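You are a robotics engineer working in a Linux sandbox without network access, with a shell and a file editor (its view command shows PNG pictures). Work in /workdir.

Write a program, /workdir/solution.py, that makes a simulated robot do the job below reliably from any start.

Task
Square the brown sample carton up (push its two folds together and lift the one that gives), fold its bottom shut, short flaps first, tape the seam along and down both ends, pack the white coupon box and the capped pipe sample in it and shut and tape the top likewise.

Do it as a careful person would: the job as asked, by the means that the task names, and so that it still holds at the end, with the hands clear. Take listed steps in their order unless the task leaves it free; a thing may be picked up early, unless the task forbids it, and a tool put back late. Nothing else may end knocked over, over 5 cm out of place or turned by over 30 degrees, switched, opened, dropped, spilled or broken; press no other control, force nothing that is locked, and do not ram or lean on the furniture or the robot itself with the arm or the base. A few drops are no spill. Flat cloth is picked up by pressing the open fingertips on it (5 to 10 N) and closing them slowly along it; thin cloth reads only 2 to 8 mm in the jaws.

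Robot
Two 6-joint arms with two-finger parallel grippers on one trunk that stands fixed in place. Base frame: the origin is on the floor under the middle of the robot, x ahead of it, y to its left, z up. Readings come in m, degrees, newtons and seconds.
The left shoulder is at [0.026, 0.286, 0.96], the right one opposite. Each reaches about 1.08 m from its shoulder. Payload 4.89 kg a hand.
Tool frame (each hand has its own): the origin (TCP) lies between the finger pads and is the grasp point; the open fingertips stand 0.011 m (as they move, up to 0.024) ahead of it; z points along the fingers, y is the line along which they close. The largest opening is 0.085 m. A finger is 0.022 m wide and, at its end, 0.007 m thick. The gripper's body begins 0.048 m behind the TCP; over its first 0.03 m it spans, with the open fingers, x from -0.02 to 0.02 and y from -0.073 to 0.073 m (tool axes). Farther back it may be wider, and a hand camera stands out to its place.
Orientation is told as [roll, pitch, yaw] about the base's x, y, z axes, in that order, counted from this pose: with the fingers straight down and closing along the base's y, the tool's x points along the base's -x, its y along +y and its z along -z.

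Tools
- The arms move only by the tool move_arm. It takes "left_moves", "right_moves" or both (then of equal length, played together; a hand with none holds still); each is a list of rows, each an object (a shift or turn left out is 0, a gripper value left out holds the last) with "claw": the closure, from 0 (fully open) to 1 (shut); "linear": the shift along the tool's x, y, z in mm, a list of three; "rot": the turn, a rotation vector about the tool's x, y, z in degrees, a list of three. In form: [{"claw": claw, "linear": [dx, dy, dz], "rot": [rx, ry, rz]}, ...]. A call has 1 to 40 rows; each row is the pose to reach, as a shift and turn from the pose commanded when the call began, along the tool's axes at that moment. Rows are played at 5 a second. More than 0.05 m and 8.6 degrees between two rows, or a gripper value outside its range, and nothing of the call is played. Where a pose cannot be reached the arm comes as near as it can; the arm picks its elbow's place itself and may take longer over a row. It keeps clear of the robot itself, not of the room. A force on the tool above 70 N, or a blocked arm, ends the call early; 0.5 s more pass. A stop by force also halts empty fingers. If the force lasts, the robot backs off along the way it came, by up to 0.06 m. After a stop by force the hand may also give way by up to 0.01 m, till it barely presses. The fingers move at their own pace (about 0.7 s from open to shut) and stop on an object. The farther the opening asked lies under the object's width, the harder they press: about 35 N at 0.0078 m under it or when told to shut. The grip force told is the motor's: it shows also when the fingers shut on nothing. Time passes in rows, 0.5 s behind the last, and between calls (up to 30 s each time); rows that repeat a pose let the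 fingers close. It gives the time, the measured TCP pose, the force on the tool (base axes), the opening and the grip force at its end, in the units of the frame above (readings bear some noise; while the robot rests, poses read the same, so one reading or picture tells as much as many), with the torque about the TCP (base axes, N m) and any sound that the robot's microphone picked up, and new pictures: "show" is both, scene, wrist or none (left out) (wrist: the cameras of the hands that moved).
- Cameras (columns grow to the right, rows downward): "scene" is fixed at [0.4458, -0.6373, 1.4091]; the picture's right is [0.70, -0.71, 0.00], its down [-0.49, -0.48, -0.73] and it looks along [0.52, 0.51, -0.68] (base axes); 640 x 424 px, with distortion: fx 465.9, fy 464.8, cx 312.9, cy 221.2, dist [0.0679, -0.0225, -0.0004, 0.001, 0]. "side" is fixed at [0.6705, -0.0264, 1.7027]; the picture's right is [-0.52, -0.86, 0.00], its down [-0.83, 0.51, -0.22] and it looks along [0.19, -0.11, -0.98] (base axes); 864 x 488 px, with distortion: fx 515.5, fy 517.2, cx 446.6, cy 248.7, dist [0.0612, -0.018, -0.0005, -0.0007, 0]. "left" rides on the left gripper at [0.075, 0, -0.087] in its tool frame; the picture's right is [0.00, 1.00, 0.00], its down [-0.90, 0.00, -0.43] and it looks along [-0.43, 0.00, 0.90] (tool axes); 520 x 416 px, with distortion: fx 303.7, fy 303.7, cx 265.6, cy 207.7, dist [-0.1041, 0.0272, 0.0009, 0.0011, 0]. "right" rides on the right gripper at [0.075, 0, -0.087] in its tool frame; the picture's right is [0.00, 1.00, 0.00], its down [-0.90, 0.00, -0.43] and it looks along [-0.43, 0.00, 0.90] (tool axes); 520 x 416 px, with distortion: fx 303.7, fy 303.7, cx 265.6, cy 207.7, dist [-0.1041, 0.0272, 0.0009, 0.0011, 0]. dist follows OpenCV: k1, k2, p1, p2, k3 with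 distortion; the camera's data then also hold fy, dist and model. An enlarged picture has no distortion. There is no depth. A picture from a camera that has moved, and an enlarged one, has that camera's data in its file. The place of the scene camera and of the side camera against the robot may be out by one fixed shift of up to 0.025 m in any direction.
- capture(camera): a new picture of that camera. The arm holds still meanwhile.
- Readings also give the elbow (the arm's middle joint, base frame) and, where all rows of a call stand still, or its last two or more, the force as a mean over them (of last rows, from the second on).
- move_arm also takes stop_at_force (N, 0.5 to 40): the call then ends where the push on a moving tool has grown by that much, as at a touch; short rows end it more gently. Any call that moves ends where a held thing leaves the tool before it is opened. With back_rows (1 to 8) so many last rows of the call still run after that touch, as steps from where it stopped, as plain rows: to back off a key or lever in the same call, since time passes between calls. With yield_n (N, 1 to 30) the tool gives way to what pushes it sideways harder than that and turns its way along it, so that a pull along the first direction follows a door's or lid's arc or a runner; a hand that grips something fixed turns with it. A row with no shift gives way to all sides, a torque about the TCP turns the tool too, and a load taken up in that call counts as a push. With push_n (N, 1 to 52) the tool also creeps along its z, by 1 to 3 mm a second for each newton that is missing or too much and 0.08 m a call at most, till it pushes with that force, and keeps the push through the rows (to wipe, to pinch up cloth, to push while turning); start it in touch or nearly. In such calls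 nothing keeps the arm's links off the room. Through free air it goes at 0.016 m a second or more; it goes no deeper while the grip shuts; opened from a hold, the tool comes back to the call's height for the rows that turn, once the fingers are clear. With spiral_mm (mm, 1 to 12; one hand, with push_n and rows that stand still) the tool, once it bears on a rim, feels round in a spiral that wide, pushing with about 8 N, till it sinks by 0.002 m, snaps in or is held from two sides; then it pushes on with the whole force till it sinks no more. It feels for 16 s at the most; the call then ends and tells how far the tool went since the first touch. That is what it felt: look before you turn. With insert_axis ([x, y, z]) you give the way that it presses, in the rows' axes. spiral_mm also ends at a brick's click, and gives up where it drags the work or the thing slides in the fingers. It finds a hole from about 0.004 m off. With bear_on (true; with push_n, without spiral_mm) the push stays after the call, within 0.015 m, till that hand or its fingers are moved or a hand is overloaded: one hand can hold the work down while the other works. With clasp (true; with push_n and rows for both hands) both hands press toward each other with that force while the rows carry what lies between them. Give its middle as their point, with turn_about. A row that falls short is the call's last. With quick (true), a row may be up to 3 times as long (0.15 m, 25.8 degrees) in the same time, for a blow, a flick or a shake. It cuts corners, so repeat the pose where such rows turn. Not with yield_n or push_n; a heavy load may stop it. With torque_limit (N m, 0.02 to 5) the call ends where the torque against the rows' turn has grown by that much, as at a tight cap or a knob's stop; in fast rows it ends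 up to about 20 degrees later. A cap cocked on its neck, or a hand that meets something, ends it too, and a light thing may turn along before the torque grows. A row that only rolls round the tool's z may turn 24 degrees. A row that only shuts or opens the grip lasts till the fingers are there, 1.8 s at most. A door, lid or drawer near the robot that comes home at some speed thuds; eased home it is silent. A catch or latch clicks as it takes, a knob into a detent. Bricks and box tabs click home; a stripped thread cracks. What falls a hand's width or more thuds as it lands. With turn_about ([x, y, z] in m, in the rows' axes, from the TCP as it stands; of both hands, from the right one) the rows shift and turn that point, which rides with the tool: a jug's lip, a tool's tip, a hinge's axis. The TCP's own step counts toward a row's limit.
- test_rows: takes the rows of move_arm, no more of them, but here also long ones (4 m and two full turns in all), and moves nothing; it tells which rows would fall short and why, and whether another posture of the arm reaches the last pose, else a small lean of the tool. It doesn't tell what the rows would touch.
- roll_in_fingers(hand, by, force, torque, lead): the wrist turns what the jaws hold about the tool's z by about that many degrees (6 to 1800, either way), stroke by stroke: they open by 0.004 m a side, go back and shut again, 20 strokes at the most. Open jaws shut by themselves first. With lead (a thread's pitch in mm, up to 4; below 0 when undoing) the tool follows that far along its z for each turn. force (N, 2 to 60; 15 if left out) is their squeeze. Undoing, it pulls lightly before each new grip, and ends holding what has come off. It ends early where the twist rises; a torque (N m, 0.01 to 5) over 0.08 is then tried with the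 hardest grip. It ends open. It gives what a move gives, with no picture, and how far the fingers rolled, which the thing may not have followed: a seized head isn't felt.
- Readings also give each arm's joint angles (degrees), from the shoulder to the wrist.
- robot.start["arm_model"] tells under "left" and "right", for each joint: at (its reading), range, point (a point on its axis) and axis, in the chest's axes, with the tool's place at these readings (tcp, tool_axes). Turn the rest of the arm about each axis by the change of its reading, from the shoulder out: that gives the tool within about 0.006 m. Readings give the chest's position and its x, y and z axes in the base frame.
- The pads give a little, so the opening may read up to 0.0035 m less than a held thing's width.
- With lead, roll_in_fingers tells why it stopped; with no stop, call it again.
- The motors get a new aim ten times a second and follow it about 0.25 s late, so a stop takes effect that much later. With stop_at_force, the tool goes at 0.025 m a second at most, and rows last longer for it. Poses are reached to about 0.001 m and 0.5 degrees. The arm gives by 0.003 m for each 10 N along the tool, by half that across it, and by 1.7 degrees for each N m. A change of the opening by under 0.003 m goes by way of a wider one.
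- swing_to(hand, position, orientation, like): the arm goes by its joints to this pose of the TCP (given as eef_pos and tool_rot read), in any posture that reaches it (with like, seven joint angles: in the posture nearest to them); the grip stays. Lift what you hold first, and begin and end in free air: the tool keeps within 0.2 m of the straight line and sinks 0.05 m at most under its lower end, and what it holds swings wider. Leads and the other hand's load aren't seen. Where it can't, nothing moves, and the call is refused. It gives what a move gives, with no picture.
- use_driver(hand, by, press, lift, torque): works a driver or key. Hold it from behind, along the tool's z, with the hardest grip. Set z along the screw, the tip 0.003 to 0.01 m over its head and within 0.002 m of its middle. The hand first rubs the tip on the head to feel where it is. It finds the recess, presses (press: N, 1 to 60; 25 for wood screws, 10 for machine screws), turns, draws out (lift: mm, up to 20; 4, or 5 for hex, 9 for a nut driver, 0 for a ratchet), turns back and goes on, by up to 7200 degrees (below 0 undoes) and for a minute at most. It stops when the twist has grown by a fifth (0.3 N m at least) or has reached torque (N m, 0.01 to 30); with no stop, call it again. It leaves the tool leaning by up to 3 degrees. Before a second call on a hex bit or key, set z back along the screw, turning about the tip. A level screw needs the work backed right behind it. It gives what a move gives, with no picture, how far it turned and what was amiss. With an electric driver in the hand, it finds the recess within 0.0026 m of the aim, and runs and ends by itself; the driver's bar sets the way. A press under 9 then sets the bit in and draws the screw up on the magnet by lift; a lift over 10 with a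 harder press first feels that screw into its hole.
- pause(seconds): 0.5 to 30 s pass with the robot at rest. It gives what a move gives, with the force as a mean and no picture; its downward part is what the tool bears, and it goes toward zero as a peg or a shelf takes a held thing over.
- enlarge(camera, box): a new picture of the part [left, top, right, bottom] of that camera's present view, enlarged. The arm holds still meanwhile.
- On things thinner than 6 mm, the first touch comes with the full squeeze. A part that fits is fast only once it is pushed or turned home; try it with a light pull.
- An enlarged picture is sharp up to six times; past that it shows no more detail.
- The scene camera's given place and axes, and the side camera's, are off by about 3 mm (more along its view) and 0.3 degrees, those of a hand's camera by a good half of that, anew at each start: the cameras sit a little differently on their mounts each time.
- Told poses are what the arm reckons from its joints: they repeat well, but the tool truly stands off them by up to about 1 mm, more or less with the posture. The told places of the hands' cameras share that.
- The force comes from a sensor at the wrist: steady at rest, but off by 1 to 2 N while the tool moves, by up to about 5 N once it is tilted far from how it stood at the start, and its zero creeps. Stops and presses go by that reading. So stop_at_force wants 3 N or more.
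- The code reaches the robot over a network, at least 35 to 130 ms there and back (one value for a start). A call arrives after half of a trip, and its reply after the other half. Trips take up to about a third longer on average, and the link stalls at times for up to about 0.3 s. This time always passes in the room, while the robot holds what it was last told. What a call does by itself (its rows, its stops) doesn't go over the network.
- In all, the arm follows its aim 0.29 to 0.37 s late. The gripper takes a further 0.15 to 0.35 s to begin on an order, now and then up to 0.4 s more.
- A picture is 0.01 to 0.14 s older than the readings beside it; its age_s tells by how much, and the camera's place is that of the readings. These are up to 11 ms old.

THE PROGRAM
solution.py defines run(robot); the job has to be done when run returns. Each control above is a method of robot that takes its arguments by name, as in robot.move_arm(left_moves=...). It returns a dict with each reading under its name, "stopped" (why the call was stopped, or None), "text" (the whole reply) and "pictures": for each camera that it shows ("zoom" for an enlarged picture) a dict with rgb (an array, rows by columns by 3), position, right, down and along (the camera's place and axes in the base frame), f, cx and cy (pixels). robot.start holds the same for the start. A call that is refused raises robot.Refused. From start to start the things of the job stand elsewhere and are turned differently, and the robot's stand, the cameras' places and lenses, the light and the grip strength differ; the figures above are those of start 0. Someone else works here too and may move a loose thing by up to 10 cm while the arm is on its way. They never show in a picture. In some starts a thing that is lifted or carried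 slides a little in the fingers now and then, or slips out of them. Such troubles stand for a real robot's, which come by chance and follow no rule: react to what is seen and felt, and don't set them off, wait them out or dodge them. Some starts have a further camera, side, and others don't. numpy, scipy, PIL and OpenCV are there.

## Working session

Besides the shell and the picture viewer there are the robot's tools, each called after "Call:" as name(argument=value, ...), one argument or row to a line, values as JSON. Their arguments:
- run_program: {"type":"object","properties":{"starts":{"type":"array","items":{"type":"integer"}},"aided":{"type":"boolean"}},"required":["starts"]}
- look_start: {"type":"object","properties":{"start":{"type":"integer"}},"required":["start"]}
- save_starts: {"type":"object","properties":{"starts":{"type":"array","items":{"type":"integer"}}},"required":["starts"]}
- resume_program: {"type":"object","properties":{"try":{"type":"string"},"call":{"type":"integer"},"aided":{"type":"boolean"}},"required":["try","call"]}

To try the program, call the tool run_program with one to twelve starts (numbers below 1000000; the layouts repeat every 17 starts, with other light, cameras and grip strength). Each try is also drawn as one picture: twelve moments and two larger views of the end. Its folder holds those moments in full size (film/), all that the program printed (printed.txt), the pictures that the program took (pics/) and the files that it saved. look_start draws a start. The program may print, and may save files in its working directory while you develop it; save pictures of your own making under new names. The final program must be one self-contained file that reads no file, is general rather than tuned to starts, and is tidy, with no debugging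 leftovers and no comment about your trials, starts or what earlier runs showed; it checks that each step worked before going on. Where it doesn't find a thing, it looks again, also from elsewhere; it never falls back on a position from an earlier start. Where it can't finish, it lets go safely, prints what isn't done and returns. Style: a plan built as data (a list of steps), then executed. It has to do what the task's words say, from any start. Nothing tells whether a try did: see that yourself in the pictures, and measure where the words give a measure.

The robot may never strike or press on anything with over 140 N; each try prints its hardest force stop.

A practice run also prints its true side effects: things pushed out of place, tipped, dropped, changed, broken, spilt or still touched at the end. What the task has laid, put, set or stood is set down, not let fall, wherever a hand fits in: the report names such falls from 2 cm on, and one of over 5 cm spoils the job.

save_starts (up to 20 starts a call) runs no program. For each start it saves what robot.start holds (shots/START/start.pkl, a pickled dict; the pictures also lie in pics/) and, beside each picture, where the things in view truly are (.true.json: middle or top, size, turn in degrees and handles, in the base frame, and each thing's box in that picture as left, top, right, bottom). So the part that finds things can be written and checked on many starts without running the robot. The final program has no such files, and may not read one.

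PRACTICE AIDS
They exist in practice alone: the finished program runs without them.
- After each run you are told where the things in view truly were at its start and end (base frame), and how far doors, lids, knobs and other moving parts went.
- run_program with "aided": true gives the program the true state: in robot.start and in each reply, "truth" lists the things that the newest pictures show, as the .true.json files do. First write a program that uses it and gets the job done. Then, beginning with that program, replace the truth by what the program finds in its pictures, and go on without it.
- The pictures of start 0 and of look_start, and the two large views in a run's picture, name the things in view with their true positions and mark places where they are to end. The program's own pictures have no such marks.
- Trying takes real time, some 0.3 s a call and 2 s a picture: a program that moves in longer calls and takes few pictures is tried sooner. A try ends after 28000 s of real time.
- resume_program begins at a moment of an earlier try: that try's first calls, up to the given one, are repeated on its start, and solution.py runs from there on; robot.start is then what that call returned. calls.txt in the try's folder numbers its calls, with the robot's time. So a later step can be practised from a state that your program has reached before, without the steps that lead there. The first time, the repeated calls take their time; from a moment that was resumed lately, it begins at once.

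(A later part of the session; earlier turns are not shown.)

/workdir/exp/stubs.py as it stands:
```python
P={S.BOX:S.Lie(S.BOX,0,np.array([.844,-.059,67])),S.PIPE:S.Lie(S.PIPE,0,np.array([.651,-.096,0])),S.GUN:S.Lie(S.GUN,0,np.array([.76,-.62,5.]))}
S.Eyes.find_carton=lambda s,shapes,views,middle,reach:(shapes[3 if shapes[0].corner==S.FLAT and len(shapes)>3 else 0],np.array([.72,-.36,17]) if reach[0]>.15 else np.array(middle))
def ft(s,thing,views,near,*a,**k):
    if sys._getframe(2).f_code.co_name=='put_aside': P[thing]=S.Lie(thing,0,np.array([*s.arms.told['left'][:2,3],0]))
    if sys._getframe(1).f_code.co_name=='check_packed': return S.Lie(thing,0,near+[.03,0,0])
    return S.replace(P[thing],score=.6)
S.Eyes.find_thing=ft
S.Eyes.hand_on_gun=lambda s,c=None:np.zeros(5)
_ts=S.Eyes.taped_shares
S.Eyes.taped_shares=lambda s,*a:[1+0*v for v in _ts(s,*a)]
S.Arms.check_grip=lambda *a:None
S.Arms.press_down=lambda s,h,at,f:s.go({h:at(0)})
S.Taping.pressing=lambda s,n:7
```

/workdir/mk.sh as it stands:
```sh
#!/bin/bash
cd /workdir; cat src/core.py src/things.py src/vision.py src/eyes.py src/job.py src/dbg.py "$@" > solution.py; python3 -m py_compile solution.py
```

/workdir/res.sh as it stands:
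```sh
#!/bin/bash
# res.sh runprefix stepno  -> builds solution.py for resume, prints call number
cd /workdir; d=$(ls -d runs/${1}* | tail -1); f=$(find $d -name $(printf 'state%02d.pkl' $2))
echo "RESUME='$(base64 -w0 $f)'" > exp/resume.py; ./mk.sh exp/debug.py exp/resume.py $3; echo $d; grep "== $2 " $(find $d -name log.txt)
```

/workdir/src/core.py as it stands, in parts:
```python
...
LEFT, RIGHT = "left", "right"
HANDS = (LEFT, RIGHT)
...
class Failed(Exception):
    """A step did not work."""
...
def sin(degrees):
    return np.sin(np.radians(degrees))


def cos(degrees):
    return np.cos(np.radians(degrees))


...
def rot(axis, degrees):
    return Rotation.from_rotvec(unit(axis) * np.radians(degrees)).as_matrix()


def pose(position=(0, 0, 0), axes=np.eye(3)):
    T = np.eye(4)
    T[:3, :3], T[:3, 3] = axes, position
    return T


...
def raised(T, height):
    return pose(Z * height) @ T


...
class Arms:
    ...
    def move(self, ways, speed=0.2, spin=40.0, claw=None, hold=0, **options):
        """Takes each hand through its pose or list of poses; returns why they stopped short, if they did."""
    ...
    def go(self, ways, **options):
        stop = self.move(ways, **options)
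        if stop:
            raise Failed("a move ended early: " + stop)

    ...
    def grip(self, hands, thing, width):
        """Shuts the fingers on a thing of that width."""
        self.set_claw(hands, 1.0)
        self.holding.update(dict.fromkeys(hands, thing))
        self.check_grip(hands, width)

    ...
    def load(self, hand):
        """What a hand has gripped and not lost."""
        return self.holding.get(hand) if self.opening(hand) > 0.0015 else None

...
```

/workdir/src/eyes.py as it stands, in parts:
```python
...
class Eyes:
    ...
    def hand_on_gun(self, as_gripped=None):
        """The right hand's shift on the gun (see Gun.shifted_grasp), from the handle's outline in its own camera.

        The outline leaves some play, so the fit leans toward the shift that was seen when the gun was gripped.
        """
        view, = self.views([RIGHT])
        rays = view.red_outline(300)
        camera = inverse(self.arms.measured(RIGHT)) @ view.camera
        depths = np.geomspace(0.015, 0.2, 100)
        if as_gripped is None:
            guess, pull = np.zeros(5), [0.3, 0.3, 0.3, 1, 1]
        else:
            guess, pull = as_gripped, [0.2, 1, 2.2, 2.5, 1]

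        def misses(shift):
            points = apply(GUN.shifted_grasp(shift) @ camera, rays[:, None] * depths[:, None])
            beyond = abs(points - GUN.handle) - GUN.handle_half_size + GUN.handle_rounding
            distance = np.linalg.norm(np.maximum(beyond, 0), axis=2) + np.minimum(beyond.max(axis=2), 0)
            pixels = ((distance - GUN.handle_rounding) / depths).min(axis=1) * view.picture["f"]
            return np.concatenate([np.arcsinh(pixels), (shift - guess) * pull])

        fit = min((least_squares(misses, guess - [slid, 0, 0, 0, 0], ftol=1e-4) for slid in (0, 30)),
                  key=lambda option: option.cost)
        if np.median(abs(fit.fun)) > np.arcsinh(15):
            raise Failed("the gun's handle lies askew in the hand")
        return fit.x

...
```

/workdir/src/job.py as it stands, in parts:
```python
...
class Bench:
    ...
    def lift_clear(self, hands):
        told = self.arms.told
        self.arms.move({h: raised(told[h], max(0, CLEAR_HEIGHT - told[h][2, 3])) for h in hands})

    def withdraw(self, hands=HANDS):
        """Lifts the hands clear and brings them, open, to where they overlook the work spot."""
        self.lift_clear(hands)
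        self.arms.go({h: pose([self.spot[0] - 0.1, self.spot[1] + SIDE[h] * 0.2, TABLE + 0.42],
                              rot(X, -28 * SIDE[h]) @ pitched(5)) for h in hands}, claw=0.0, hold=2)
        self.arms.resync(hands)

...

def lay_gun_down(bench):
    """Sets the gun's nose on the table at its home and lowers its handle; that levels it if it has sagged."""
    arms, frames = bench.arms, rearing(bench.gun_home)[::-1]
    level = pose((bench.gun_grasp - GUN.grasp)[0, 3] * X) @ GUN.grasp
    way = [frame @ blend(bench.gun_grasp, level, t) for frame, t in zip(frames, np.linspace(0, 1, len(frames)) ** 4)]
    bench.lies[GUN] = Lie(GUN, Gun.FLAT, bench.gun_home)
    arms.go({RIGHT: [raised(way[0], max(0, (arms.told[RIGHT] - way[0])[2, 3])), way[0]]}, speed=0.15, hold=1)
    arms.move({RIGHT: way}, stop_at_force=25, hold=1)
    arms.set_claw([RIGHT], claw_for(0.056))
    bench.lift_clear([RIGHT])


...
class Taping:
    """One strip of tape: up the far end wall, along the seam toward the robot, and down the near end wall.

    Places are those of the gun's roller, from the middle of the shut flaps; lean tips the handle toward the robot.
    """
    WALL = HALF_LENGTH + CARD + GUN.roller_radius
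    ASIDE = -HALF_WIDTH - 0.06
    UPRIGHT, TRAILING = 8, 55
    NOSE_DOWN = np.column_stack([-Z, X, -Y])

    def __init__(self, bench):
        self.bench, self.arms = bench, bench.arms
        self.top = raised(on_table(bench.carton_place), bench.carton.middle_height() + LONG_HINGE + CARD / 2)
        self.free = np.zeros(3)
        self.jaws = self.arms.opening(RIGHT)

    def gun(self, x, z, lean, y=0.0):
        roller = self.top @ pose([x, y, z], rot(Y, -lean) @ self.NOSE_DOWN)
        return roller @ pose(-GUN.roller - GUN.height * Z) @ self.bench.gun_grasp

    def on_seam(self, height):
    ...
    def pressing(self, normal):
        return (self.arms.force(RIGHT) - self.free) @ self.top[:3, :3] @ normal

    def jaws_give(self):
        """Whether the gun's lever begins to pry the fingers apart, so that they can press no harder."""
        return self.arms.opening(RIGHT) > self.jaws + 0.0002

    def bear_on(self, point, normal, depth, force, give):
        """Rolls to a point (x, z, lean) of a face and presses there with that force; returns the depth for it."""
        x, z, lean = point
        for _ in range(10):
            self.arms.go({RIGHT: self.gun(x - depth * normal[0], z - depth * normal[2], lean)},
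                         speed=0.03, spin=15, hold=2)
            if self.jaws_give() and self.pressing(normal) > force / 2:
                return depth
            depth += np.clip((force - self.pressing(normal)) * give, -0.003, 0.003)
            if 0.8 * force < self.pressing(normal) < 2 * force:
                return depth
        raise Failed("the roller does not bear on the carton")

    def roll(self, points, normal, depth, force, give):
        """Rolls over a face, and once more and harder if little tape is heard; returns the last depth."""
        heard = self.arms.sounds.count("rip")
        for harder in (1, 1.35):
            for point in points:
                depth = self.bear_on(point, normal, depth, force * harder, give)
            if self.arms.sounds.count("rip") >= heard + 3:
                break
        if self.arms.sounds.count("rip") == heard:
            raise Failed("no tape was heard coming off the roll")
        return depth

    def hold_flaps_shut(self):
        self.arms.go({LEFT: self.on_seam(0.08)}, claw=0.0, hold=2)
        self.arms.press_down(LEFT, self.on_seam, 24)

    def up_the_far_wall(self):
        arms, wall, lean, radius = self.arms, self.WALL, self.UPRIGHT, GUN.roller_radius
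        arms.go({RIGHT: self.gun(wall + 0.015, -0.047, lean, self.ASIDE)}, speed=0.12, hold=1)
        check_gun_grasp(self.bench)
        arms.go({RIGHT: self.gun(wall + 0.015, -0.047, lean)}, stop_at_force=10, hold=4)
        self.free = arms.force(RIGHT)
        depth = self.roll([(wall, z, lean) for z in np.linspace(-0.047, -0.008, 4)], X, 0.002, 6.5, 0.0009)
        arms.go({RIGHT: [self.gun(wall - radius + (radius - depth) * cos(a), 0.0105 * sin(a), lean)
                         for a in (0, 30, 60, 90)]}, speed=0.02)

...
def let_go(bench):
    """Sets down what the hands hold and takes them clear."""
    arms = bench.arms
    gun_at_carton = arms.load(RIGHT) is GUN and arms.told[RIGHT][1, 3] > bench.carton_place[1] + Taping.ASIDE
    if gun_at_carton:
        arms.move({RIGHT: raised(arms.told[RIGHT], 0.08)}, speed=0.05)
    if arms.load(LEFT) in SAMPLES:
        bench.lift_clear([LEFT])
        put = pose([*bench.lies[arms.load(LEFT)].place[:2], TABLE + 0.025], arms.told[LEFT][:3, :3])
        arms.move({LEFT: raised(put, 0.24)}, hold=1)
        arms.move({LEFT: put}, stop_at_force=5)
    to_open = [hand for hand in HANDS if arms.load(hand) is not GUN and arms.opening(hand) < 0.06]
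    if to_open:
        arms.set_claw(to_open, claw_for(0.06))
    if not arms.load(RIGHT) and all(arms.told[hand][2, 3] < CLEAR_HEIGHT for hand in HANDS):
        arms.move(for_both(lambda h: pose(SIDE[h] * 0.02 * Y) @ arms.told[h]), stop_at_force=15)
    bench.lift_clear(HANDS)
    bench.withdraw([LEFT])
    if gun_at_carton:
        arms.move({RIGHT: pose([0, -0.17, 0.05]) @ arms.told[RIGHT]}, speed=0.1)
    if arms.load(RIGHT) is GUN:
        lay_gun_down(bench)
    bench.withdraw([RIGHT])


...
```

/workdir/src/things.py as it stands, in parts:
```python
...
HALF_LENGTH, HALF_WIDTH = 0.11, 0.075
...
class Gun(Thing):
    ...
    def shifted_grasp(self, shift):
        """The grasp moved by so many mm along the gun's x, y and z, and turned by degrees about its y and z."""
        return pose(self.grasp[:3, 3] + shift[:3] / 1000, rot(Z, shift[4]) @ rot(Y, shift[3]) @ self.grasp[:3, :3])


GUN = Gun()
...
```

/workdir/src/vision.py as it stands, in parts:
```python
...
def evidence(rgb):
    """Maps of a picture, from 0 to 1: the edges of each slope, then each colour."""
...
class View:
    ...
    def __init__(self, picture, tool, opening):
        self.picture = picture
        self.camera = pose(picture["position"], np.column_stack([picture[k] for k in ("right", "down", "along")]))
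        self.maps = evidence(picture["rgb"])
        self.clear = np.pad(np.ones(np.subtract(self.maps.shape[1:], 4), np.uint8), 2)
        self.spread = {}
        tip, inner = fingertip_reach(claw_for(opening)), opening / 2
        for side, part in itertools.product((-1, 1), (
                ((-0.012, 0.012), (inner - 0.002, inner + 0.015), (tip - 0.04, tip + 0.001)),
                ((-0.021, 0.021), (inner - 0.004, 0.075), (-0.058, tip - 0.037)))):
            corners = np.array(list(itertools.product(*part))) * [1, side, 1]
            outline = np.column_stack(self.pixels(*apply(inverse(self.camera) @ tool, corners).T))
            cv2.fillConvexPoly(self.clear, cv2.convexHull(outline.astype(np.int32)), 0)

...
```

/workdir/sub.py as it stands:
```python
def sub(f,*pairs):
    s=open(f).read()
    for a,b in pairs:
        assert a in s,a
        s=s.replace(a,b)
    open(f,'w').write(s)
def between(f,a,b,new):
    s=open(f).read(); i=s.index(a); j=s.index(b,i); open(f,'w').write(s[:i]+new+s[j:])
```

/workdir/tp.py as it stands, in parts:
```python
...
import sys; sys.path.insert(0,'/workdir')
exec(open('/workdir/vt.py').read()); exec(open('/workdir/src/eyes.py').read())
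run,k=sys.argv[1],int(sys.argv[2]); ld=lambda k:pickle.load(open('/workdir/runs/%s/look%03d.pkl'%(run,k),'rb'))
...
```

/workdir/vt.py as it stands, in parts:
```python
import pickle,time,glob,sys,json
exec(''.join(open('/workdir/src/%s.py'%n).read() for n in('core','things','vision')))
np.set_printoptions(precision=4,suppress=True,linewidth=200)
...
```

View /workdir/v/b.png

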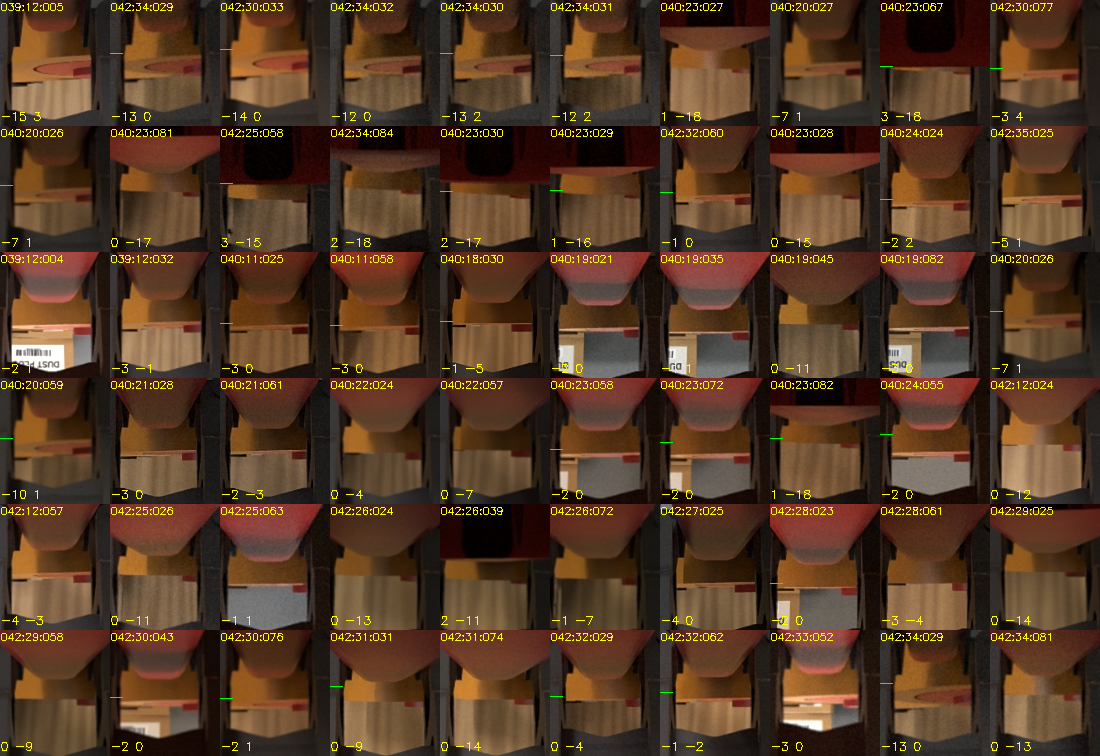

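```bash
cd /workdir; cat > /tmp/e.py <<'E'
import sys; sys.path.insert(0,'/workdir')
from sub import *
between('src/job.py','    def bear_on(self','    def hold_flaps_shut','''    def bear_on(self, point, normal, depth, force, give):
        """Rolls to a point (x, z, lean) of a face and presses there with that force; returns the depth for it."""
        for _ in range(10):
            self.arms.go({RIGHT: self.on_face(point, normal, depth)}, speed=0.03, spin=15, hold=2)
            if self.jaws_give() and self.pressing(normal) > force / 2:
                return depth
            depth += np.clip((force - self.pressing(normal)) * give, -0.003, 0.003)
            if 0.8 * force < self.pressing(normal) < 2 * force:
                return depth
        raise Failed("the roller does not bear on the carton")

    def roll(self, points, normal, depth, force, give):
        """Rolls over a face, again harder and to either side until enough tape is heard; returns the last depth."""
        arms, heard = self.arms, self.arms.sounds.count("rip")
        for harder, rips, then_aside in ((1, 3, 0), (1.35, 2, -0.01), (1.35, 2, 0.02), (1.35, 2, -0.01)):
            for point in points:
                depth = self.bear_on(point, normal, depth, force * harder, give)
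            if arms.sounds.count("rip") >= heard + rips:
                return depth
            arms.go({RIGHT: self.on_face(points[-1], normal, depth - 0.012)}, speed=0.06)
            self.track += then_aside
            arms.go({RIGHT: [self.on_face(point, normal, depth - 0.012) for point in points[::-1]]}, speed=0.06)
        raise Failed("too little tape was heard coming off the roll")

''')
sub('src/job.py',
('''        self.free = np.zeros(3)
''','''        self.free = np.zeros(3)
        self.track = 0.0
'''),
('''        roller = self.top @ pose([x, y, z], rot(Y, -lean) @ self.NOSE_DOWN)
        return roller @ pose(-GUN.roller - GUN.height * Z) @ self.bench.gun_grasp
''','''        roller = self.top @ pose([x, self.track + y, z], rot(Y, -lean) @ self.NOSE_DOWN)
        return roller @ pose(-GUN.roller - GUN.height * Z) @ self.bench.gun_grasp

    def on_face(self, point, normal, depth):
        x, z, lean = point
        return self.gun(x - depth * normal[0], z - depth * normal[2], lean)
'''),
('''    arms.go({RIGHT: [raised(way[0], max(0, (arms.told[RIGHT] - way[0])[2, 3])), way[0]]}, speed=0.15, hold=1)
''','''    arms.go({RIGHT: way[0]}, speed=0.15, hold=1)
'''),
('''    gun_at_carton = arms.load(RIGHT) is GUN and arms.told[RIGHT][1, 3] > bench.carton_place[1] + Taping.ASIDE
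    if gun_at_carton:
        arms.move({RIGHT: raised(arms.told[RIGHT], 0.08)}, speed=0.05)
''','''    if arms.load(RIGHT) is GUN:
        take_gun_aside(bench)
'''),
('''    bench.lift_clear(HANDS)
    bench.withdraw([LEFT])
    if gun_at_carton:
        arms.move({RIGHT: pose([0, -0.17, 0.05]) @ arms.told[RIGHT]}, speed=0.1)
''','''    bench.lift_clear(HANDS)
    bench.withdraw([LEFT])
'''),
('''def lay_gun_down(bench):
''','''def take_gun_aside(bench):
    """Lifts the roller off whichever face of the carton it is on, and brings the gun beside the carton."""
    told = bench.arms.told[RIGHT]
    x, y = told[:2, 3] - bench.carton_place[:2]
    if y > Taping.ASIDE:
        way = [pose([0.02 * np.sign(x), shift, 0.02]) @ told for shift in (0, Taping.ASIDE - 0.03 - y)]
        bench.arms.move({RIGHT: way}, speed=0.06)


def lay_gun_down(bench):
'''))
E
python3 /tmp/e.py; cat > /tmp/h10.py <<'E'
import pickle,numpy as np,sys
from multiprocessing import Pool
base=''.join(open('/workdir/src/%s.py'%n).read() for n in('core','things','vision','eyes')).replace('self.maps = evidence(picture["rgb"])','self.maps=np.zeros((1,416,520))').replace('for slid in (0, 30)','for slid in (0,)')
D=[d for d in pickle.load(open('/tmp/held.pkl','rb')) if d[0][:3] in('039','040','042') and d[0]!='042_start30:022']
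np.set_printoptions(precision=1,suppress=True,linewidth=200)
def test(a):
    pull,form=a.split(';')
    g={}; exec(base.replace('[0.2, 1, 2.2, 2.5, 1]',pull).replace('(shift - guess) * pull',form),g)
    class A:
        def capture(s,camera): return dict(pictures={camera:p})
        def measured(s,h): return p['tool']
        def opening(s,h): return p['opening']
    def err(gr):
        G=gr@g['inverse'](p['tool']); h,c=g['apply'](G,t['handles'][0]),g['apply'](G,t['centre']); return np.array([h[2]*1000-32,(h+(c-h)*2.52)[2]*1000-29])
    e=g['Eyes'](A(),A()); E=[]; N=[]
    for n,p,t in D:
        if p['tool'][2,3]<.79: cal=e.hand_on_gun(); continue
        try: d=e.hand_on_gun(cal)-cal
        except Exception: continue
        E.append([*err(g['GUN'].grasp),*d[2:4],err(g['GUN'].shifted_grasp(d*[1,0,1,1,0]))[1]])
    E=np.array(E); s=a+' rms %.1f'%np.sqrt((E[:,4]**2).mean())
    for lo,hi in((-20,-9),(-9,-4.5),(-4.5,-1.5),(-1.5,1),(1,9)):
        m=(E[:,0]>lo)&(E[:,0]<=hi); s+='\n   h%s n=%d mean %s sd %.1f'%((lo,hi),m.sum(),E[m].mean(0),E[m,4].std())
    return s
with Pool(2) as P:
    for r in P.map(test,sys.argv[1:]): print(r)
E
python3 /tmp/h10.py '[0.2, 1, 2.2, 2.5, 1];(shift - guess) * pull' '[0.2, 1, 1.6, 2.5, 1];(shift - guess) * pull' '[0.2, 1, 1.2, 2.5, 1];(shift - guess) * pull' '[0.2, 1, 1.6, 3.2, 1];(shift - guess) * pull'
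```

```text
[0.2, 1, 2.2, 2.5, 1];(shift - guess) * pull rms 2.8
   h(-20, -9) n=10 mean [-12.    1.3   7.1   3.4  -3.4] sd 2.2
   h(-9, -4.5) n=8 mean [-5.8 -0.   0.2  0.4 -1.1] sd 1.5
   h(-4.5, -1.5) n=59 mean [-2.9 -2.4 -0.2 -0.5 -1. ] sd 1.9
   h(-1.5, 1) n=81 mean [-0.3 -9.3 -0.8 -2.7 -1. ] sd 2.8
   h(1, 9) n=31 mean [  2.1 -13.5  -1.1  -4.1  -0.9] sd 2.9
[0.2, 1, 1.6, 2.5, 1];(shift - guess) * pull rms 3.4
   h(-20, -9) n=10 mean [-12.    1.3   7.9   2.7  -0.3] sd 2.3
   h(-9, -4.5) n=8 mean [-5.8 -0.   0.3  0.4 -1.1] sd 1.7
   h(-4.5, -1.5) n=59 mean [-2.9 -2.4 -0.2 -0.5 -1.1] sd 2.0
   h(-1.5, 1) n=81 mean [-0.3 -9.3 -1.  -2.6 -1.5] sd 3.4
   h(1, 9) n=31 mean [  2.1 -13.5  -1.5  -3.8  -2.1] sd 4.0
[0.2, 1, 1.2, 2.5, 1];(shift - guess) * pull rms 4.1
   h(-20, -9) n=10 mean [-12.    1.3   8.4   2.4   1.3] sd 2.1
   h(-9, -4.5) n=8 mean [-5.8 -0.   0.3  0.4 -1. ] sd 1.8
   h(-4.5, -1.5) n=59 mean [-2.9 -2.4 -0.2 -0.5 -1.1] sd 2.1
   h(-1.5, 1) n=81 mean [-0.3 -9.3 -1.1 -2.5 -1.9] sd 3.9
   h(1, 9) n=31 mean [  2.1 -13.5  -1.9  -3.6  -3.1] sd 5.3
[0.2, 1, 1.6, 3.2, 1];(shift - guess) * pull rms 4.2
   h(-20, -9) n=10 mean [-12.    1.3   8.3   2.5   1. ] sd 1.9
   h(-9, -4.5) n=8 mean [-5.8 -0.   0.3  0.4 -0.9] sd 1.6
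   h(-4.5, -1.5) n=59 mean [-2.9 -2.4 -0.3 -0.4 -1.2] sd 1.9
   h(-1.5, 1) n=81 mean [-0.3 -9.3 -1.4 -2.3 -2.9] sd 3.4
   h(1, 9) n=31 mean [  2.1 -13.5  -2.6  -3.2  -5.3] sd 3.9
```

```bash
cd /workdir; F='(shift - guess) * pull, [4 * min(0, shift[2] - guess[2])]'; python3 /tmp/h10.py "[0.2, 1, 1.5, 2.5, 1];$F" "[0.2, 1, 1.7, 3.2, 1];$F" "[0.2, 1, 1.2, 2, 1];$F" "[0.2, 1, 1.7, 4, 1];$F"
```

```text
[0.2, 1, 1.5, 2.5, 1];(shift - guess) * pull, [4 * min(0, shift[2] - guess[2])] rms 1.9
   h(-20, -9) n=10 mean [-12.    1.3   8.    2.7   0.1] sd 2.3
   h(-9, -4.5) n=8 mean [-5.8 -0.   0.3  0.4 -1. ] sd 1.3
   h(-4.5, -1.5) n=59 mean [-2.9 -2.4 -0.1 -0.5 -0.7] sd 1.7
   h(-1.5, 1) n=81 mean [-0.3 -9.3 -0.4 -2.9  0.2] sd 1.8
   h(1, 9) n=31 mean [  2.1 -13.5  -0.5  -4.4   1. ] sd 1.9
[0.2, 1, 1.7, 3.2, 1];(shift - guess) * pull, [4 * min(0, shift[2] - guess[2])] rms 1.8
   h(-20, -9) n=10 mean [-12.    1.3   8.2   2.6   0.6] sd 1.9
   h(-9, -4.5) n=8 mean [-5.8 -0.   0.3  0.3 -0.9] sd 1.3
   h(-4.5, -1.5) n=59 mean [-2.9 -2.4 -0.1 -0.5 -0.8] sd 1.6
   h(-1.5, 1) n=81 mean [-0.3 -9.3 -0.6 -2.8 -0.5] sd 1.8
   h(1, 9) n=31 mean [  2.1 -13.5  -0.9  -4.1  -0.4] sd 1.9
[0.2, 1, 1.2, 2, 1];(shift - guess) * pull, [4 * min(0, shift[2] - guess[2])] rms 2.3
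   h(-20, -9) n=10 mean [-12.    1.3   8.2   2.6   0.4] sd 2.4
   h(-9, -4.5) n=8 mean [-5.8 -0.   0.3  0.4 -1. ] sd 1.3
   h(-4.5, -1.5) n=59 mean [-2.9 -2.4 -0.1 -0.6 -0.7] sd 1.8
   h(-1.5, 1) n=81 mean [-0.3 -9.3 -0.2 -3.   0.8] sd 1.9
   h(1, 9) n=31 mean [  2.1 -13.5  -0.   -4.8   2.5] sd 2.5
[0.2, 1, 1.7, 4, 1];(shift - guess) * pull, [4 * min(0, shift[2] - guess[2])] rms 2.3
   h(-20, -9) n=10 mean [-12.    1.3   8.6   2.2   2.1] sd 1.6
   h(-9, -4.5) n=8 mean [-5.8 -0.   0.3  0.3 -0.8] sd 1.2
   h(-4.5, -1.5) n=59 mean [-2.9 -2.4 -0.2 -0.5 -0.9] sd 1.5
   h(-1.5, 1) n=81 mean [-0.3 -9.3 -0.9 -2.6 -1.5] sd 1.9
   h(1, 9) n=31 mean [  2.1 -13.5  -1.4  -3.8  -2.1] sd 2.0
```

```bash
cd /workdir; cat > /tmp/e.py <<'E'
import sys; sys.path.insert(0,'/workdir')
from sub import *
sub('src/eyes.py',('[0.2, 1, 2.2, 2.5, 1]','[0.2, 1, 1.7, 3.1, 1]'),
('''            return np.concatenate([np.arcsinh(pixels), (shift - guess) * pull])
''','''            deeper = max(0, guess[2] - shift[2])
            return np.concatenate([np.arcsinh(pixels), (shift - guess) * pull, [4 * deeper]])
'''),
('''        The outline leaves some play, so the fit leans toward the shift that was seen when the gun was gripped.
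''','''        The outline leaves some play, so the fit leans toward the shift that was seen when the gun was gripped,
        and it takes the handle to slide out of the fingers rather than deeper into them.
'''))
E
python3 /tmp/e.py; cat > exp/inject.py <<'E'
LAST=9; TRY=[0]
_roll=Taping.roll; _hold=Taping.hold_flaps_shut
def _h(s): TRY[0]+=1; s.nroll=0; _hold(s)
def _r(s,points,normal,*a):
    s.nroll+=1
    if TRY[0]==1 and s.nroll==2: s.track+=0.016
    if TRY[0]==3 and s.nroll==1: s.track-=0.014
    d=_roll(s,points,normal,*a); print('rolled',TRY[0],s.nroll,round(s.track,3))
    if (TRY[0],s.nroll) in((1,2),(2,4)): raise Failed('injected')
    return d
Taping.roll=_r; Taping.hold_flaps_shut=_h
E
./res.sh 042_start26 8 exp/inject.py; python3 mock.py 2>&1 | tail -12
```

```text
runs/042_start26
== 8 tape the bottom @112
('rolled', 1, 1, 0.0)
('rolled', 1, 2, 0.016)
("Trouble at 'tape the bottom': injected",)
("Trouble at 'leave the tape gun in its place after the bottom': the tape gun does not come to lie flat in its
('DONE',)
mock calls 99
```

Call:
resume_program(
  try="042_start26",
  call=112,
  aided=true,
)

```text
start 26: the program ran to its end; ended at 1109 s after 409 calls; force stops 0; side effects: none; picture: runs/047_start26/film.png
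truly, at the start (base frame, m): brown sample carton middle [0.849, -0.163, 0.742], turned -103.0 degrees; white coupon box middle [0.785, 0.046, 0.756], turned -173.0 degrees; brown sample carton inside top [0.805, -0.153, 0.818], turned -103.0 degrees; capped pipe sample middle [0.803, 0.13, 0.762], turned -56.0 degrees; brown sample carton back bottom flap middle [0.729, -0.29, 0.751], turned to 0.0 degrees (shut 90.0, open 0.0); brown sample carton back wall middle [0.816, -0.309, 0.751], turned to 178.0 degrees (shut 90.0, open 0.0); brown sample carton front bottom flap middle [0.762, -0.144, 0.742], turned to 0.0 degrees (shut 90.0, open 0.0); brown sample carton left bottom flap middle [0.773, -0.11, 0.748], turned to 0.0 degrees (shut 90.0, open 0.0); brown sample carton back top flap middle [0.902, -0.329, 0.751], turned to 0.0 degrees (shut 90.0, open 0.0); brown sample carton left wall middle [0.856, -0.129, 0.748], turned to 2.0 degrees (shut 90.0, open 0.0); brown sample carton front top flap middle [0.935, -0.182, 0.742], turned to 0.0 degrees (shut 90.0, open 0.0); red tape gun middle [0.808, -0.608, 0.769], turned 22.0 degrees; brown sample carton left top flap middle [0.939, -0.147, 0.748], turned to 0.0 degrees (shut 90.0, open 0.0)
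truly, at the end (base frame, m): brown sample carton middle [0.728, 0.027, 0.866], turned 178.0 degrees; white coupon box middle [0.806, 0.195, 0.756], turned -179.0 degrees; brown sample carton inside top [0.725, -0.05, 0.911], turned 178.0 degrees; capped pipe sample middle [0.685, 0.196, 0.762], turned -45.0 degrees; brown sample carton back bottom flap middle [0.722, -0.088, 0.917], turned to 90.2 degrees (shut 90.0, open 0.0); brown sample carton front bottom flap middle [0.727, -0.011, 0.917], turned to 90.4 degrees (shut 90.0, open 0.0); brown sample carton right bottom flap middle [0.651, -0.048, 0.913], turned to 90.8 degrees (shut 90.0, open 0.0); brown sample carton back wall middle [0.721, -0.127, 0.866], turned to 90.9 degrees (shut 90.0, open 0.0); brown sample carton right wall middle [0.613, -0.046, 0.866], turned to 89.1 degrees (shut 90.0, open 0.0); brown sample carton left bottom flap middle [0.798, -0.052, 0.913], turned to 90.8 degrees (shut 90.0, open 0.0); brown sample carton left wall middle [0.836, -0.054, 0.866], turned to 89.1 degrees (shut 90.0, open 0.0); brown sample carton back top flap middle [0.72, -0.127, 0.778], turned to -0.4 degrees (shut 90.0, open 0.0); brown sample carton front top flap middle [0.728, 0.026, 0.778], turned to 1.9 degrees (shut 90.0, open 0.0); brown sample carton right top flap middle [0.613, -0.046, 0.782], turned to -0.0 degrees (shut 90.0, open 0.0)
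truly, parts that move: brown sample carton back bottom flap turns from 90 (shut) to 0 (open) degrees: 0 at the start, 0 to 90.4 on the way, 90.2 at the end; brown sample carton back wall turns from 90 (shut) to 0 (open) degrees: 178 at the start, 90.9 to 178 on the way, 90.9 at the end; brown sample carton front bottom flap turns from 90 (shut) to 0 (open) degrees: 0 at the start, 0 to 90.4 on the way, 90.4 at the end; brown sample carton left bottom flap turns from 90 (shut) to 0 (open) degrees: 0 at the start, 0 to 91.7 on the way, 90.8 at the end; brown sample carton back top flap turns from 90 (shut) to 0 (open) degrees: 0 at the start, -0.4 to 1.1 on the way, -0.4 at the end; brown sample carton left wall turns from 90 (shut) to 0 (open) degrees: 2 at the start, 2 to 89.1 on the way, 89.1 at the end; brown sample carton front top flap turns from 90 (shut) to 0 (open) degrees: 0 at the start, 0 to 1.9 on the way, 1.9 at the end; brown sample carton left top flap turns from 90 (shut) to 0 (open) degrees: 0 at the start, 0 to 0 on the way, 0 at the end
('rolled', 1, 1, 0.0)
('rolled', 1, 2, 0.016)
("Trouble at 'tape the bottom': injected",)
("Trouble at 'tape the bottom': the tape does not show all along the seam and down both ends",)
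('rolled', 2, 1, 0.0)
("Trouble at 'tape the bottom': the roller does not bear on the carton",)
("Trouble at 'tape the bottom': the tape does not show all along the seam and down both ends",)
('rolled', 3, 1, -0.004)
("Trouble at 'tape the bottom': too little tape was heard coming off the roll",)
("Trouble at 'tape the bottom': the tape does not show all along the seam and down both ends",)
('rolled', 4, 1, 0.0)
('rolled', 4, 2, 0.0)
('rolled', 4, 3, 0.0)
('rolled', 4, 4, 0.0)
('DONE',)
```

```bash
cd /workdir; grep -n "!!\|grasp" runs/047_start26/log.txt | cut -c1-90 | head -40; sed 's/ L\[[^R]*R\[/R[/; s/ W=.*//; s/ bb=.*//' runs/047_start26/log.txt | awk '/rolled 2 1/{f=1} f&&n++<26' | cut -c1-100
```

```text
10:  look4 grasp cal e [ 0. -1.]
12:  look5 grasp [-1. -0. -2.] e [-0. -2.]
17:  look6 grasp [-1. -1. -2.] e [ 0. -2.]
25:!! rolled 1 1 0.0
27:  look7 grasp [-2. -1. -2.] e [-0. -4.]
34:!! rolled 1 2 0.016
35:!! Trouble at 'tape the bottom': injected
61:!! Trouble at 'tape the bottom': the tape does not show all along the seam and down bot
70:  look17 grasp cal e [ 2. -0.]
72:  look18 grasp [-1. -0. -2.] e [ 2. -0.]
77:  look19 grasp [-1. -0. -2.] e [ 2. -1.]
89:!! rolled 2 1 0.0
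91:  look20 grasp [-2. -0. -2.] e [ 2. -2.]
143:!! Trouble at 'tape the bottom': the roller does not bear on the carton
169:!! Trouble at 'tape the bottom': the tape does not show all along the seam and down bo
178:  look30 grasp cal e [1. 1.]
180:  look31 grasp [-2. -1. -4.] e [ 1. -1.]
185:  look32 grasp [-2. -0. -4.] e [-0. -1.]
215:!! rolled 3 1 -0.004
217:  look33 grasp [-4. -1. -5.] e [-0. -1.]
282:!! Trouble at 'tape the bottom': too little tape was heard coming off the roll
308:!! Trouble at 'tape the bottom': the tape does not show all along the seam and down bo
317:  look43 grasp cal e [0. 1.]
319:  look44 grasp [-2. -1. -4.] e [-1. -2.]
324:  look45 grasp [-2. -1. -4.] e [-1. -2.]
334:!! rolled 4 1 0.0
336:  look46 grasp [-2. -1. -4.] e [-1. -1.]
344:!! rolled 4 2 0.0
357:!! rolled 4 3 0.0
378:!! rolled 4 4 0.0
386:  look47 grasp [-2. -1. -3.] e [-0.  2.]
408:!! DONE
!! rolled 2 1 0.0
#201 R[850,-57,1124] F[0.2,1.0,-4.5] o22.0
  look20 grasp [-2. -0. -2.] e [ 2. -2.]
#203 R[841,-57,1126] F[3.5,0.7,-0.2] o22.0 | heard: rip
#204 R[841,-57,1126] F[3.5,0.7,0.8] o22.0
#205 R[841,-57,1125] F[3.8,0.5,1.0] o22.0
#206 R[841,-57,1124] F[3.9,0.8,-0.4] o22.0
#207 R[842,-56,1122] F[5.0,1.1,-0.9] o22.0
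#208 R[841,-57,1122] F[5.4,0.8,-0.4] o22.0
#209 R[841,-57,1121] F[5.2,0.3,1.6] o22.0
#210 R[825,-55,1121] F[7.4,1.5,1.9] o24.0
#211 R[808,-56,1120] F[6.1,-0.3,0.3] o26.8
#212 R[792,-55,1121] F[7.0,1.4,1.8] o28.4
#213 R[774,-55,1124] F[2.3,0.6,8.8] o28.8
#214 R[756,-54,1125] F[1.9,1.3,9.1] o26.8
#215 R[756,-53,1130] F[0.6,1.1,-4.2] o22.0
#216 R[840,-56,1131] F[0.5,1.3,-4.4] o22.0
#217 R[841,-56,1120] F[2.8,0.9,-1.1] o22.0
#218 R[841,-57,1120] F[3.3,1.3,2.7] o22.0
#219 R[841,-56,1120] F[3.1,0.9,3.3] o22.0
#220 R[841,-56,1118] F[3.7,0.9,2.8] o22.0
#221 R[841,-56,1118] F[3.6,0.9,3.0] o22.0
#222 R[841,-57,1118] F[4.0,1.5,4.6] o22.0
#223 R[824,-56,1118] F[5.1,1.2,3.8] o23.6
#224 R[809,-55,1116] F[6.4,2.1,1.1] o25.6
#225 R[790,-54,1114] F[1.1,1.0,-1.8] o22.0
```

```bash
cd /workdir; grep "carton \[" runs/047_start26/log.txt | cut -c1-150; sed 's/ L\[[^R]*R\[/R[/; s/ W=.*//; s/ bb=.*//' runs/047_start26/log.txt | awk 'NR>=186 && NR<=232' | cut -c1-100 | awk 'NR<3||NR>22'; cat > /tmp/w3.py <<'E'
import re,glob,numpy as np
D=[]
for d in sorted(glob.glob('runs/04[02]_*')):
    L=open(d+'/log.txt').read().split('\n'); g=0
    for i,l in enumerate(L):
        m=re.search(r'carton \[.*err \(\(?(?:array\()?\[\s*(\S+?)\s*,',l)
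        if m: ex=float(m[1])
        if 'grasp cal' in l: g=0; grip=re.search(r' g(\d+)',L[i-1])
        elif ' grasp ' in l:
            g+=1
            if g==2: a=re.search(r'R\[(\d+)',L[i+1])
            if g==3 and a:
                b=re.search(r'R\[(\d+)',L[i-2])
                if b: D.append((int(a[1])-15-int(b[1]),ex,int(grip[1])))
D=np.array(D); print(D.mean(0),D.std(0),np.corrcoef(D.T).round(2),D.min(0),D.max(0),(D[:,0]-D[:,1]).std())
E
python3 /tmp/w3.py
```

```text
  look8 carton [ 0.732  -0.052  -1.6628] [0.22, 0.15] 90.0 (90.0, 90.0) (0.0, 0.0) err (array([ 5.2, -1.2, -0.5]), 178.0, 90) 0.4s
  look21 carton [ 0.73  -0.052 -2.217] [0.23, 0.16] 90.0 (90.0, 90.0) (0.0, 0.0) err (array([ 5. , -1.3, -0.5]), 178.0, 90) 0.5s
  look34 carton [ 0.73  -0.052 -2.217] [0.23, 0.16] 90.0 (90.0, 90.0) (0.0, 0.0) err (array([ 5. , -1.3, -0.5]), 178.0, 90) 0.5s
  look48 carton [ 0.722  -0.051  -2.7713] [0.33, 0.17] 90.0 (90.0, 90.0) (0.0, 0.0) err (array([-2.3, -1.3, -0.5]), 178.0, 90) 0.4s
  look55 carton [ 0.722  -0.051  -2.7713] [0.33] 90.0 (90.0, 90.0) (0.0, 0.0) err (array([-2.3, -1.3, -0.5]), 178.0, 90) 0.2s
#299 R[876,-59,1068] F[0.0,1.0,-4.1] o22.0
#300 R[859,-72,1068] F[0.2,0.8,-3.9] o22.0
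#321 R[842,-83,1107] F[5.3,0.4,-4.0] o22.4
#322 R[853,-82,1107] F[0.3,1.0,-4.1] o22.0
#323 R[854,-62,1068] F[0.6,0.8,-3.7] o22.0
#324 R[844,-62,1069] F[6.1,0.8,-3.5] o22.4
#325 R[844,-62,1082] F[5.1,0.2,-5.3] o22.4 | heard: rip
#326 R[844,-62,1095] F[5.5,0.5,-4.5] o22.4
#327 R[844,-63,1108] F[5.7,0.0,-5.0] o22.4 | heard: rip
!! rolled 3 1 -0.004
#328 R[849,-63,1126] F[0.0,0.8,-4.0] o22.0
  look33 grasp [-4. -1. -5.] e [-0. -1.]
#330 R[839,-62,1128] F[1.8,0.8,-1.6] o22.0
#331 R[839,-62,1128] F[1.9,0.8,1.4] o22.0 | heard: rip
#332 R[839,-62,1128] F[1.8,1.0,1.0] o22.0
#333 R[839,-62,1126] F[2.9,0.7,0.8] o22.0
#334 R[840,-62,1126] F[3.3,0.8,0.3] o22.0
#335 R[840,-62,1125] F[3.8,0.8,0.0] o22.0
#336 R[841,-62,1124] F[3.4,0.6,-0.5] o22.0
#337 R[840,-62,1123] F[4.1,0.2,0.0] o22.0
#338 R[840,-62,1123] F[4.2,0.9,1.1] o22.0
#339 R[840,-62,1123] F[4.4,0.6,2.6] o22.0
#340 R[825,-61,1122] F[7.8,1.7,1.0] o24.0
#341 R[807,-61,1123] F[7.8,0.9,3.3] o26.4
#342 R[789,-60,1128] F[2.5,0.9,12.0] o22.0
#343 R[789,-59,1128] F[1.8,1.3,7.5] o22.0
#344 R[772,-59,1128] F[1.7,1.2,5.1] o22.0
[ 8.15384615 -0.16153846 27.80769231] [2.03228382 2.30852549 6.6853412 ] [[1.   0.43 0.45]
 [0.43 1.   0.48]
 [0.45 0.48 1.  ]] [ 6.  -3.5 19. ] [14.   4.7 44. ] 2.330845390987225
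```

```bash
cd /workdir; cat > /tmp/e.py <<'E'
import sys; sys.path.insert(0,'/workdir')
from sub import *
sub('src/job.py',
('''    def up_the_far_wall(self):
''','''    def up_the_far_wall(self):
        """Rolls up the far wall and round its edge; corrects the carton's place by where that wall is felt."""
'''),
('''        arms.go({RIGHT: [self.gun(wall - radius + (radius - depth) * cos(a), 0.0105 * sin(a), lean)
''','''        self.top = self.top @ pose((self.FLEX - depth) * X)
        arms.go({RIGHT: [self.gun(wall - radius + (radius - self.FLEX) * cos(a), 0.0105 * sin(a), lean)
'''),
('''    ASIDE = -HALF_WIDTH - 0.06
''','''    ASIDE = -HALF_WIDTH - 0.06
    FLEX = 0.008
'''))
E
python3 /tmp/e.py; sed -i 's/s.track+=0.016/s.track+=0.022/; s/if TRY\[0\]==3 and s.nroll==1: s.track-=0.014/if TRY[0]==3 and s.nroll==3: s.track-=0.019/' exp/inject.py; ./res.sh 042_start26 8 exp/inject.py; python3 mock.py 2>&1 | tail -3
```

```text
runs/042_start26
== 8 tape the bottom @112
("Trouble at 'leave the tape gun in its place after the bottom': the tape gun does not come to lie flat in its
('DONE',)
mock calls 99
```

Call:
resume_program(
  try="042_start26",
  call=112,
  aided=true,
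)

```text
start 26: the program ran to its end; ended at 658 s after 182 calls; force stops 0; side effects: none; picture: runs/048_start26/film.png
truly, at the start (base frame, m): brown sample carton middle [0.849, -0.163, 0.742], turned -103.0 degrees; white coupon box middle [0.785, 0.046, 0.756], turned -173.0 degrees; brown sample carton inside top [0.805, -0.153, 0.818], turned -103.0 degrees; capped pipe sample middle [0.803, 0.13, 0.762], turned -56.0 degrees; brown sample carton back bottom flap middle [0.729, -0.29, 0.751], turned to 0.0 degrees (shut 90.0, open 0.0); brown sample carton back wall middle [0.816, -0.309, 0.751], turned to 178.0 degrees (shut 90.0, open 0.0); brown sample carton front bottom flap middle [0.762, -0.144, 0.742], turned to 0.0 degrees (shut 90.0, open 0.0); brown sample carton left bottom flap middle [0.773, -0.11, 0.748], turned to 0.0 degrees (shut 90.0, open 0.0); brown sample carton back top flap middle [0.902, -0.329, 0.751], turned to 0.0 degrees (shut 90.0, open 0.0); brown sample carton left wall middle [0.856, -0.129, 0.748], turned to 2.0 degrees (shut 90.0, open 0.0); brown sample carton front top flap middle [0.935, -0.182, 0.742], turned to 0.0 degrees (shut 90.0, open 0.0); red tape gun middle [0.808, -0.608, 0.769], turned 22.0 degrees; brown sample carton left top flap middle [0.939, -0.147, 0.748], turned to 0.0 degrees (shut 90.0, open 0.0)
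truly, at the end (base frame, m): brown sample carton middle [0.729, 0.027, 0.866], turned 178.0 degrees; white coupon box middle [0.806, 0.195, 0.756], turned -179.0 degrees; brown sample carton inside top [0.727, -0.05, 0.911], turned 178.0 degrees; capped pipe sample middle [0.685, 0.196, 0.762], turned -45.0 degrees; brown sample carton back bottom flap middle [0.722, -0.088, 0.917], turned to 90.1 degrees (shut 90.0, open 0.0); brown sample carton front bottom flap middle [0.728, -0.011, 0.917], turned to 90.3 degrees (shut 90.0, open 0.0); brown sample carton right bottom flap middle [0.651, -0.048, 0.913], turned to 90.4 degrees (shut 90.0, open 0.0); brown sample carton back wall middle [0.721, -0.126, 0.866], turned to 91.3 degrees (shut 90.0, open 0.0); brown sample carton right wall middle [0.613, -0.046, 0.866], turned to 88.7 degrees (shut 90.0, open 0.0); brown sample carton left bottom flap middle [0.799, -0.051, 0.913], turned to 90.2 degrees (shut 90.0, open 0.0); brown sample carton left wall middle [0.837, -0.053, 0.866], turned to 88.7 degrees (shut 90.0, open 0.0); brown sample carton back top flap middle [0.721, -0.127, 0.778], turned to -0.4 degrees (shut 90.0, open 0.0); brown sample carton front top flap middle [0.729, 0.026, 0.778], turned to 2.1 degrees (shut 90.0, open 0.0); brown sample carton right top flap middle [0.613, -0.046, 0.782], turned to -0.0 degrees (shut 90.0, open 0.0)
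truly, parts that move: brown sample carton back bottom flap turns from 90 (shut) to 0 (open) degrees: 0 at the start, 0 to 90.4 on the way, 90.1 at the end; brown sample carton back wall turns from 90 (shut) to 0 (open) degrees: 178 at the start, 91.3 to 178 on the way, 91.3 at the end; brown sample carton front bottom flap turns from 90 (shut) to 0 (open) degrees: 0 at the start, 0 to 90.4 on the way, 90.3 at the end; brown sample carton left bottom flap turns from 90 (shut) to 0 (open) degrees: 0 at the start, 0 to 90.7 on the way, 90.2 at the end; brown sample carton back top flap turns from 90 (shut) to 0 (open) degrees: 0 at the start, -0.4 to 1 on the way, -0.4 at the end; brown sample carton left wall turns from 90 (shut) to 0 (open) degrees: 2 at the start, 2 to 88.7 on the way, 88.7 at the end; brown sample carton front top flap turns from 90 (shut) to 0 (open) degrees: 0 at the start, 0 to 2.1 on the way, 2.1 at the end; brown sample carton left top flap turns from 90 (shut) to 0 (open) degrees: 0 at the start, 0 to 0 on the way, 0 at the end
('rolled', 1, 1, 0.0)
('rolled', 1, 2, 0.012)
("Trouble at 'tape the bottom': injected",)
("Trouble at 'tape the bottom': the tape does not show all along the seam and down both ends",)
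('rolled', 2, 1, 0.0)
('rolled', 2, 2, 0.0)
('rolled', 2, 3, 0.0)
('rolled', 2, 4, 0.0)
("Trouble at 'tape the bottom': injected",)
('DONE',)
```

```bash
cd /workdir; cat src/{core,things,vision,eyes,job}.py > solution.py; cp solution.py old/final_049.py; cp -r src old/src_049; awk 'length>120' solution.py; python3 mock.py 2>&1 | tail -3
```

```text
  reach right ['succeeds', 'stand_up', 'go'] [ 0.58  -0.258  0.792] 0.016
The carton is packed, shut and taped.
mock calls 288
```

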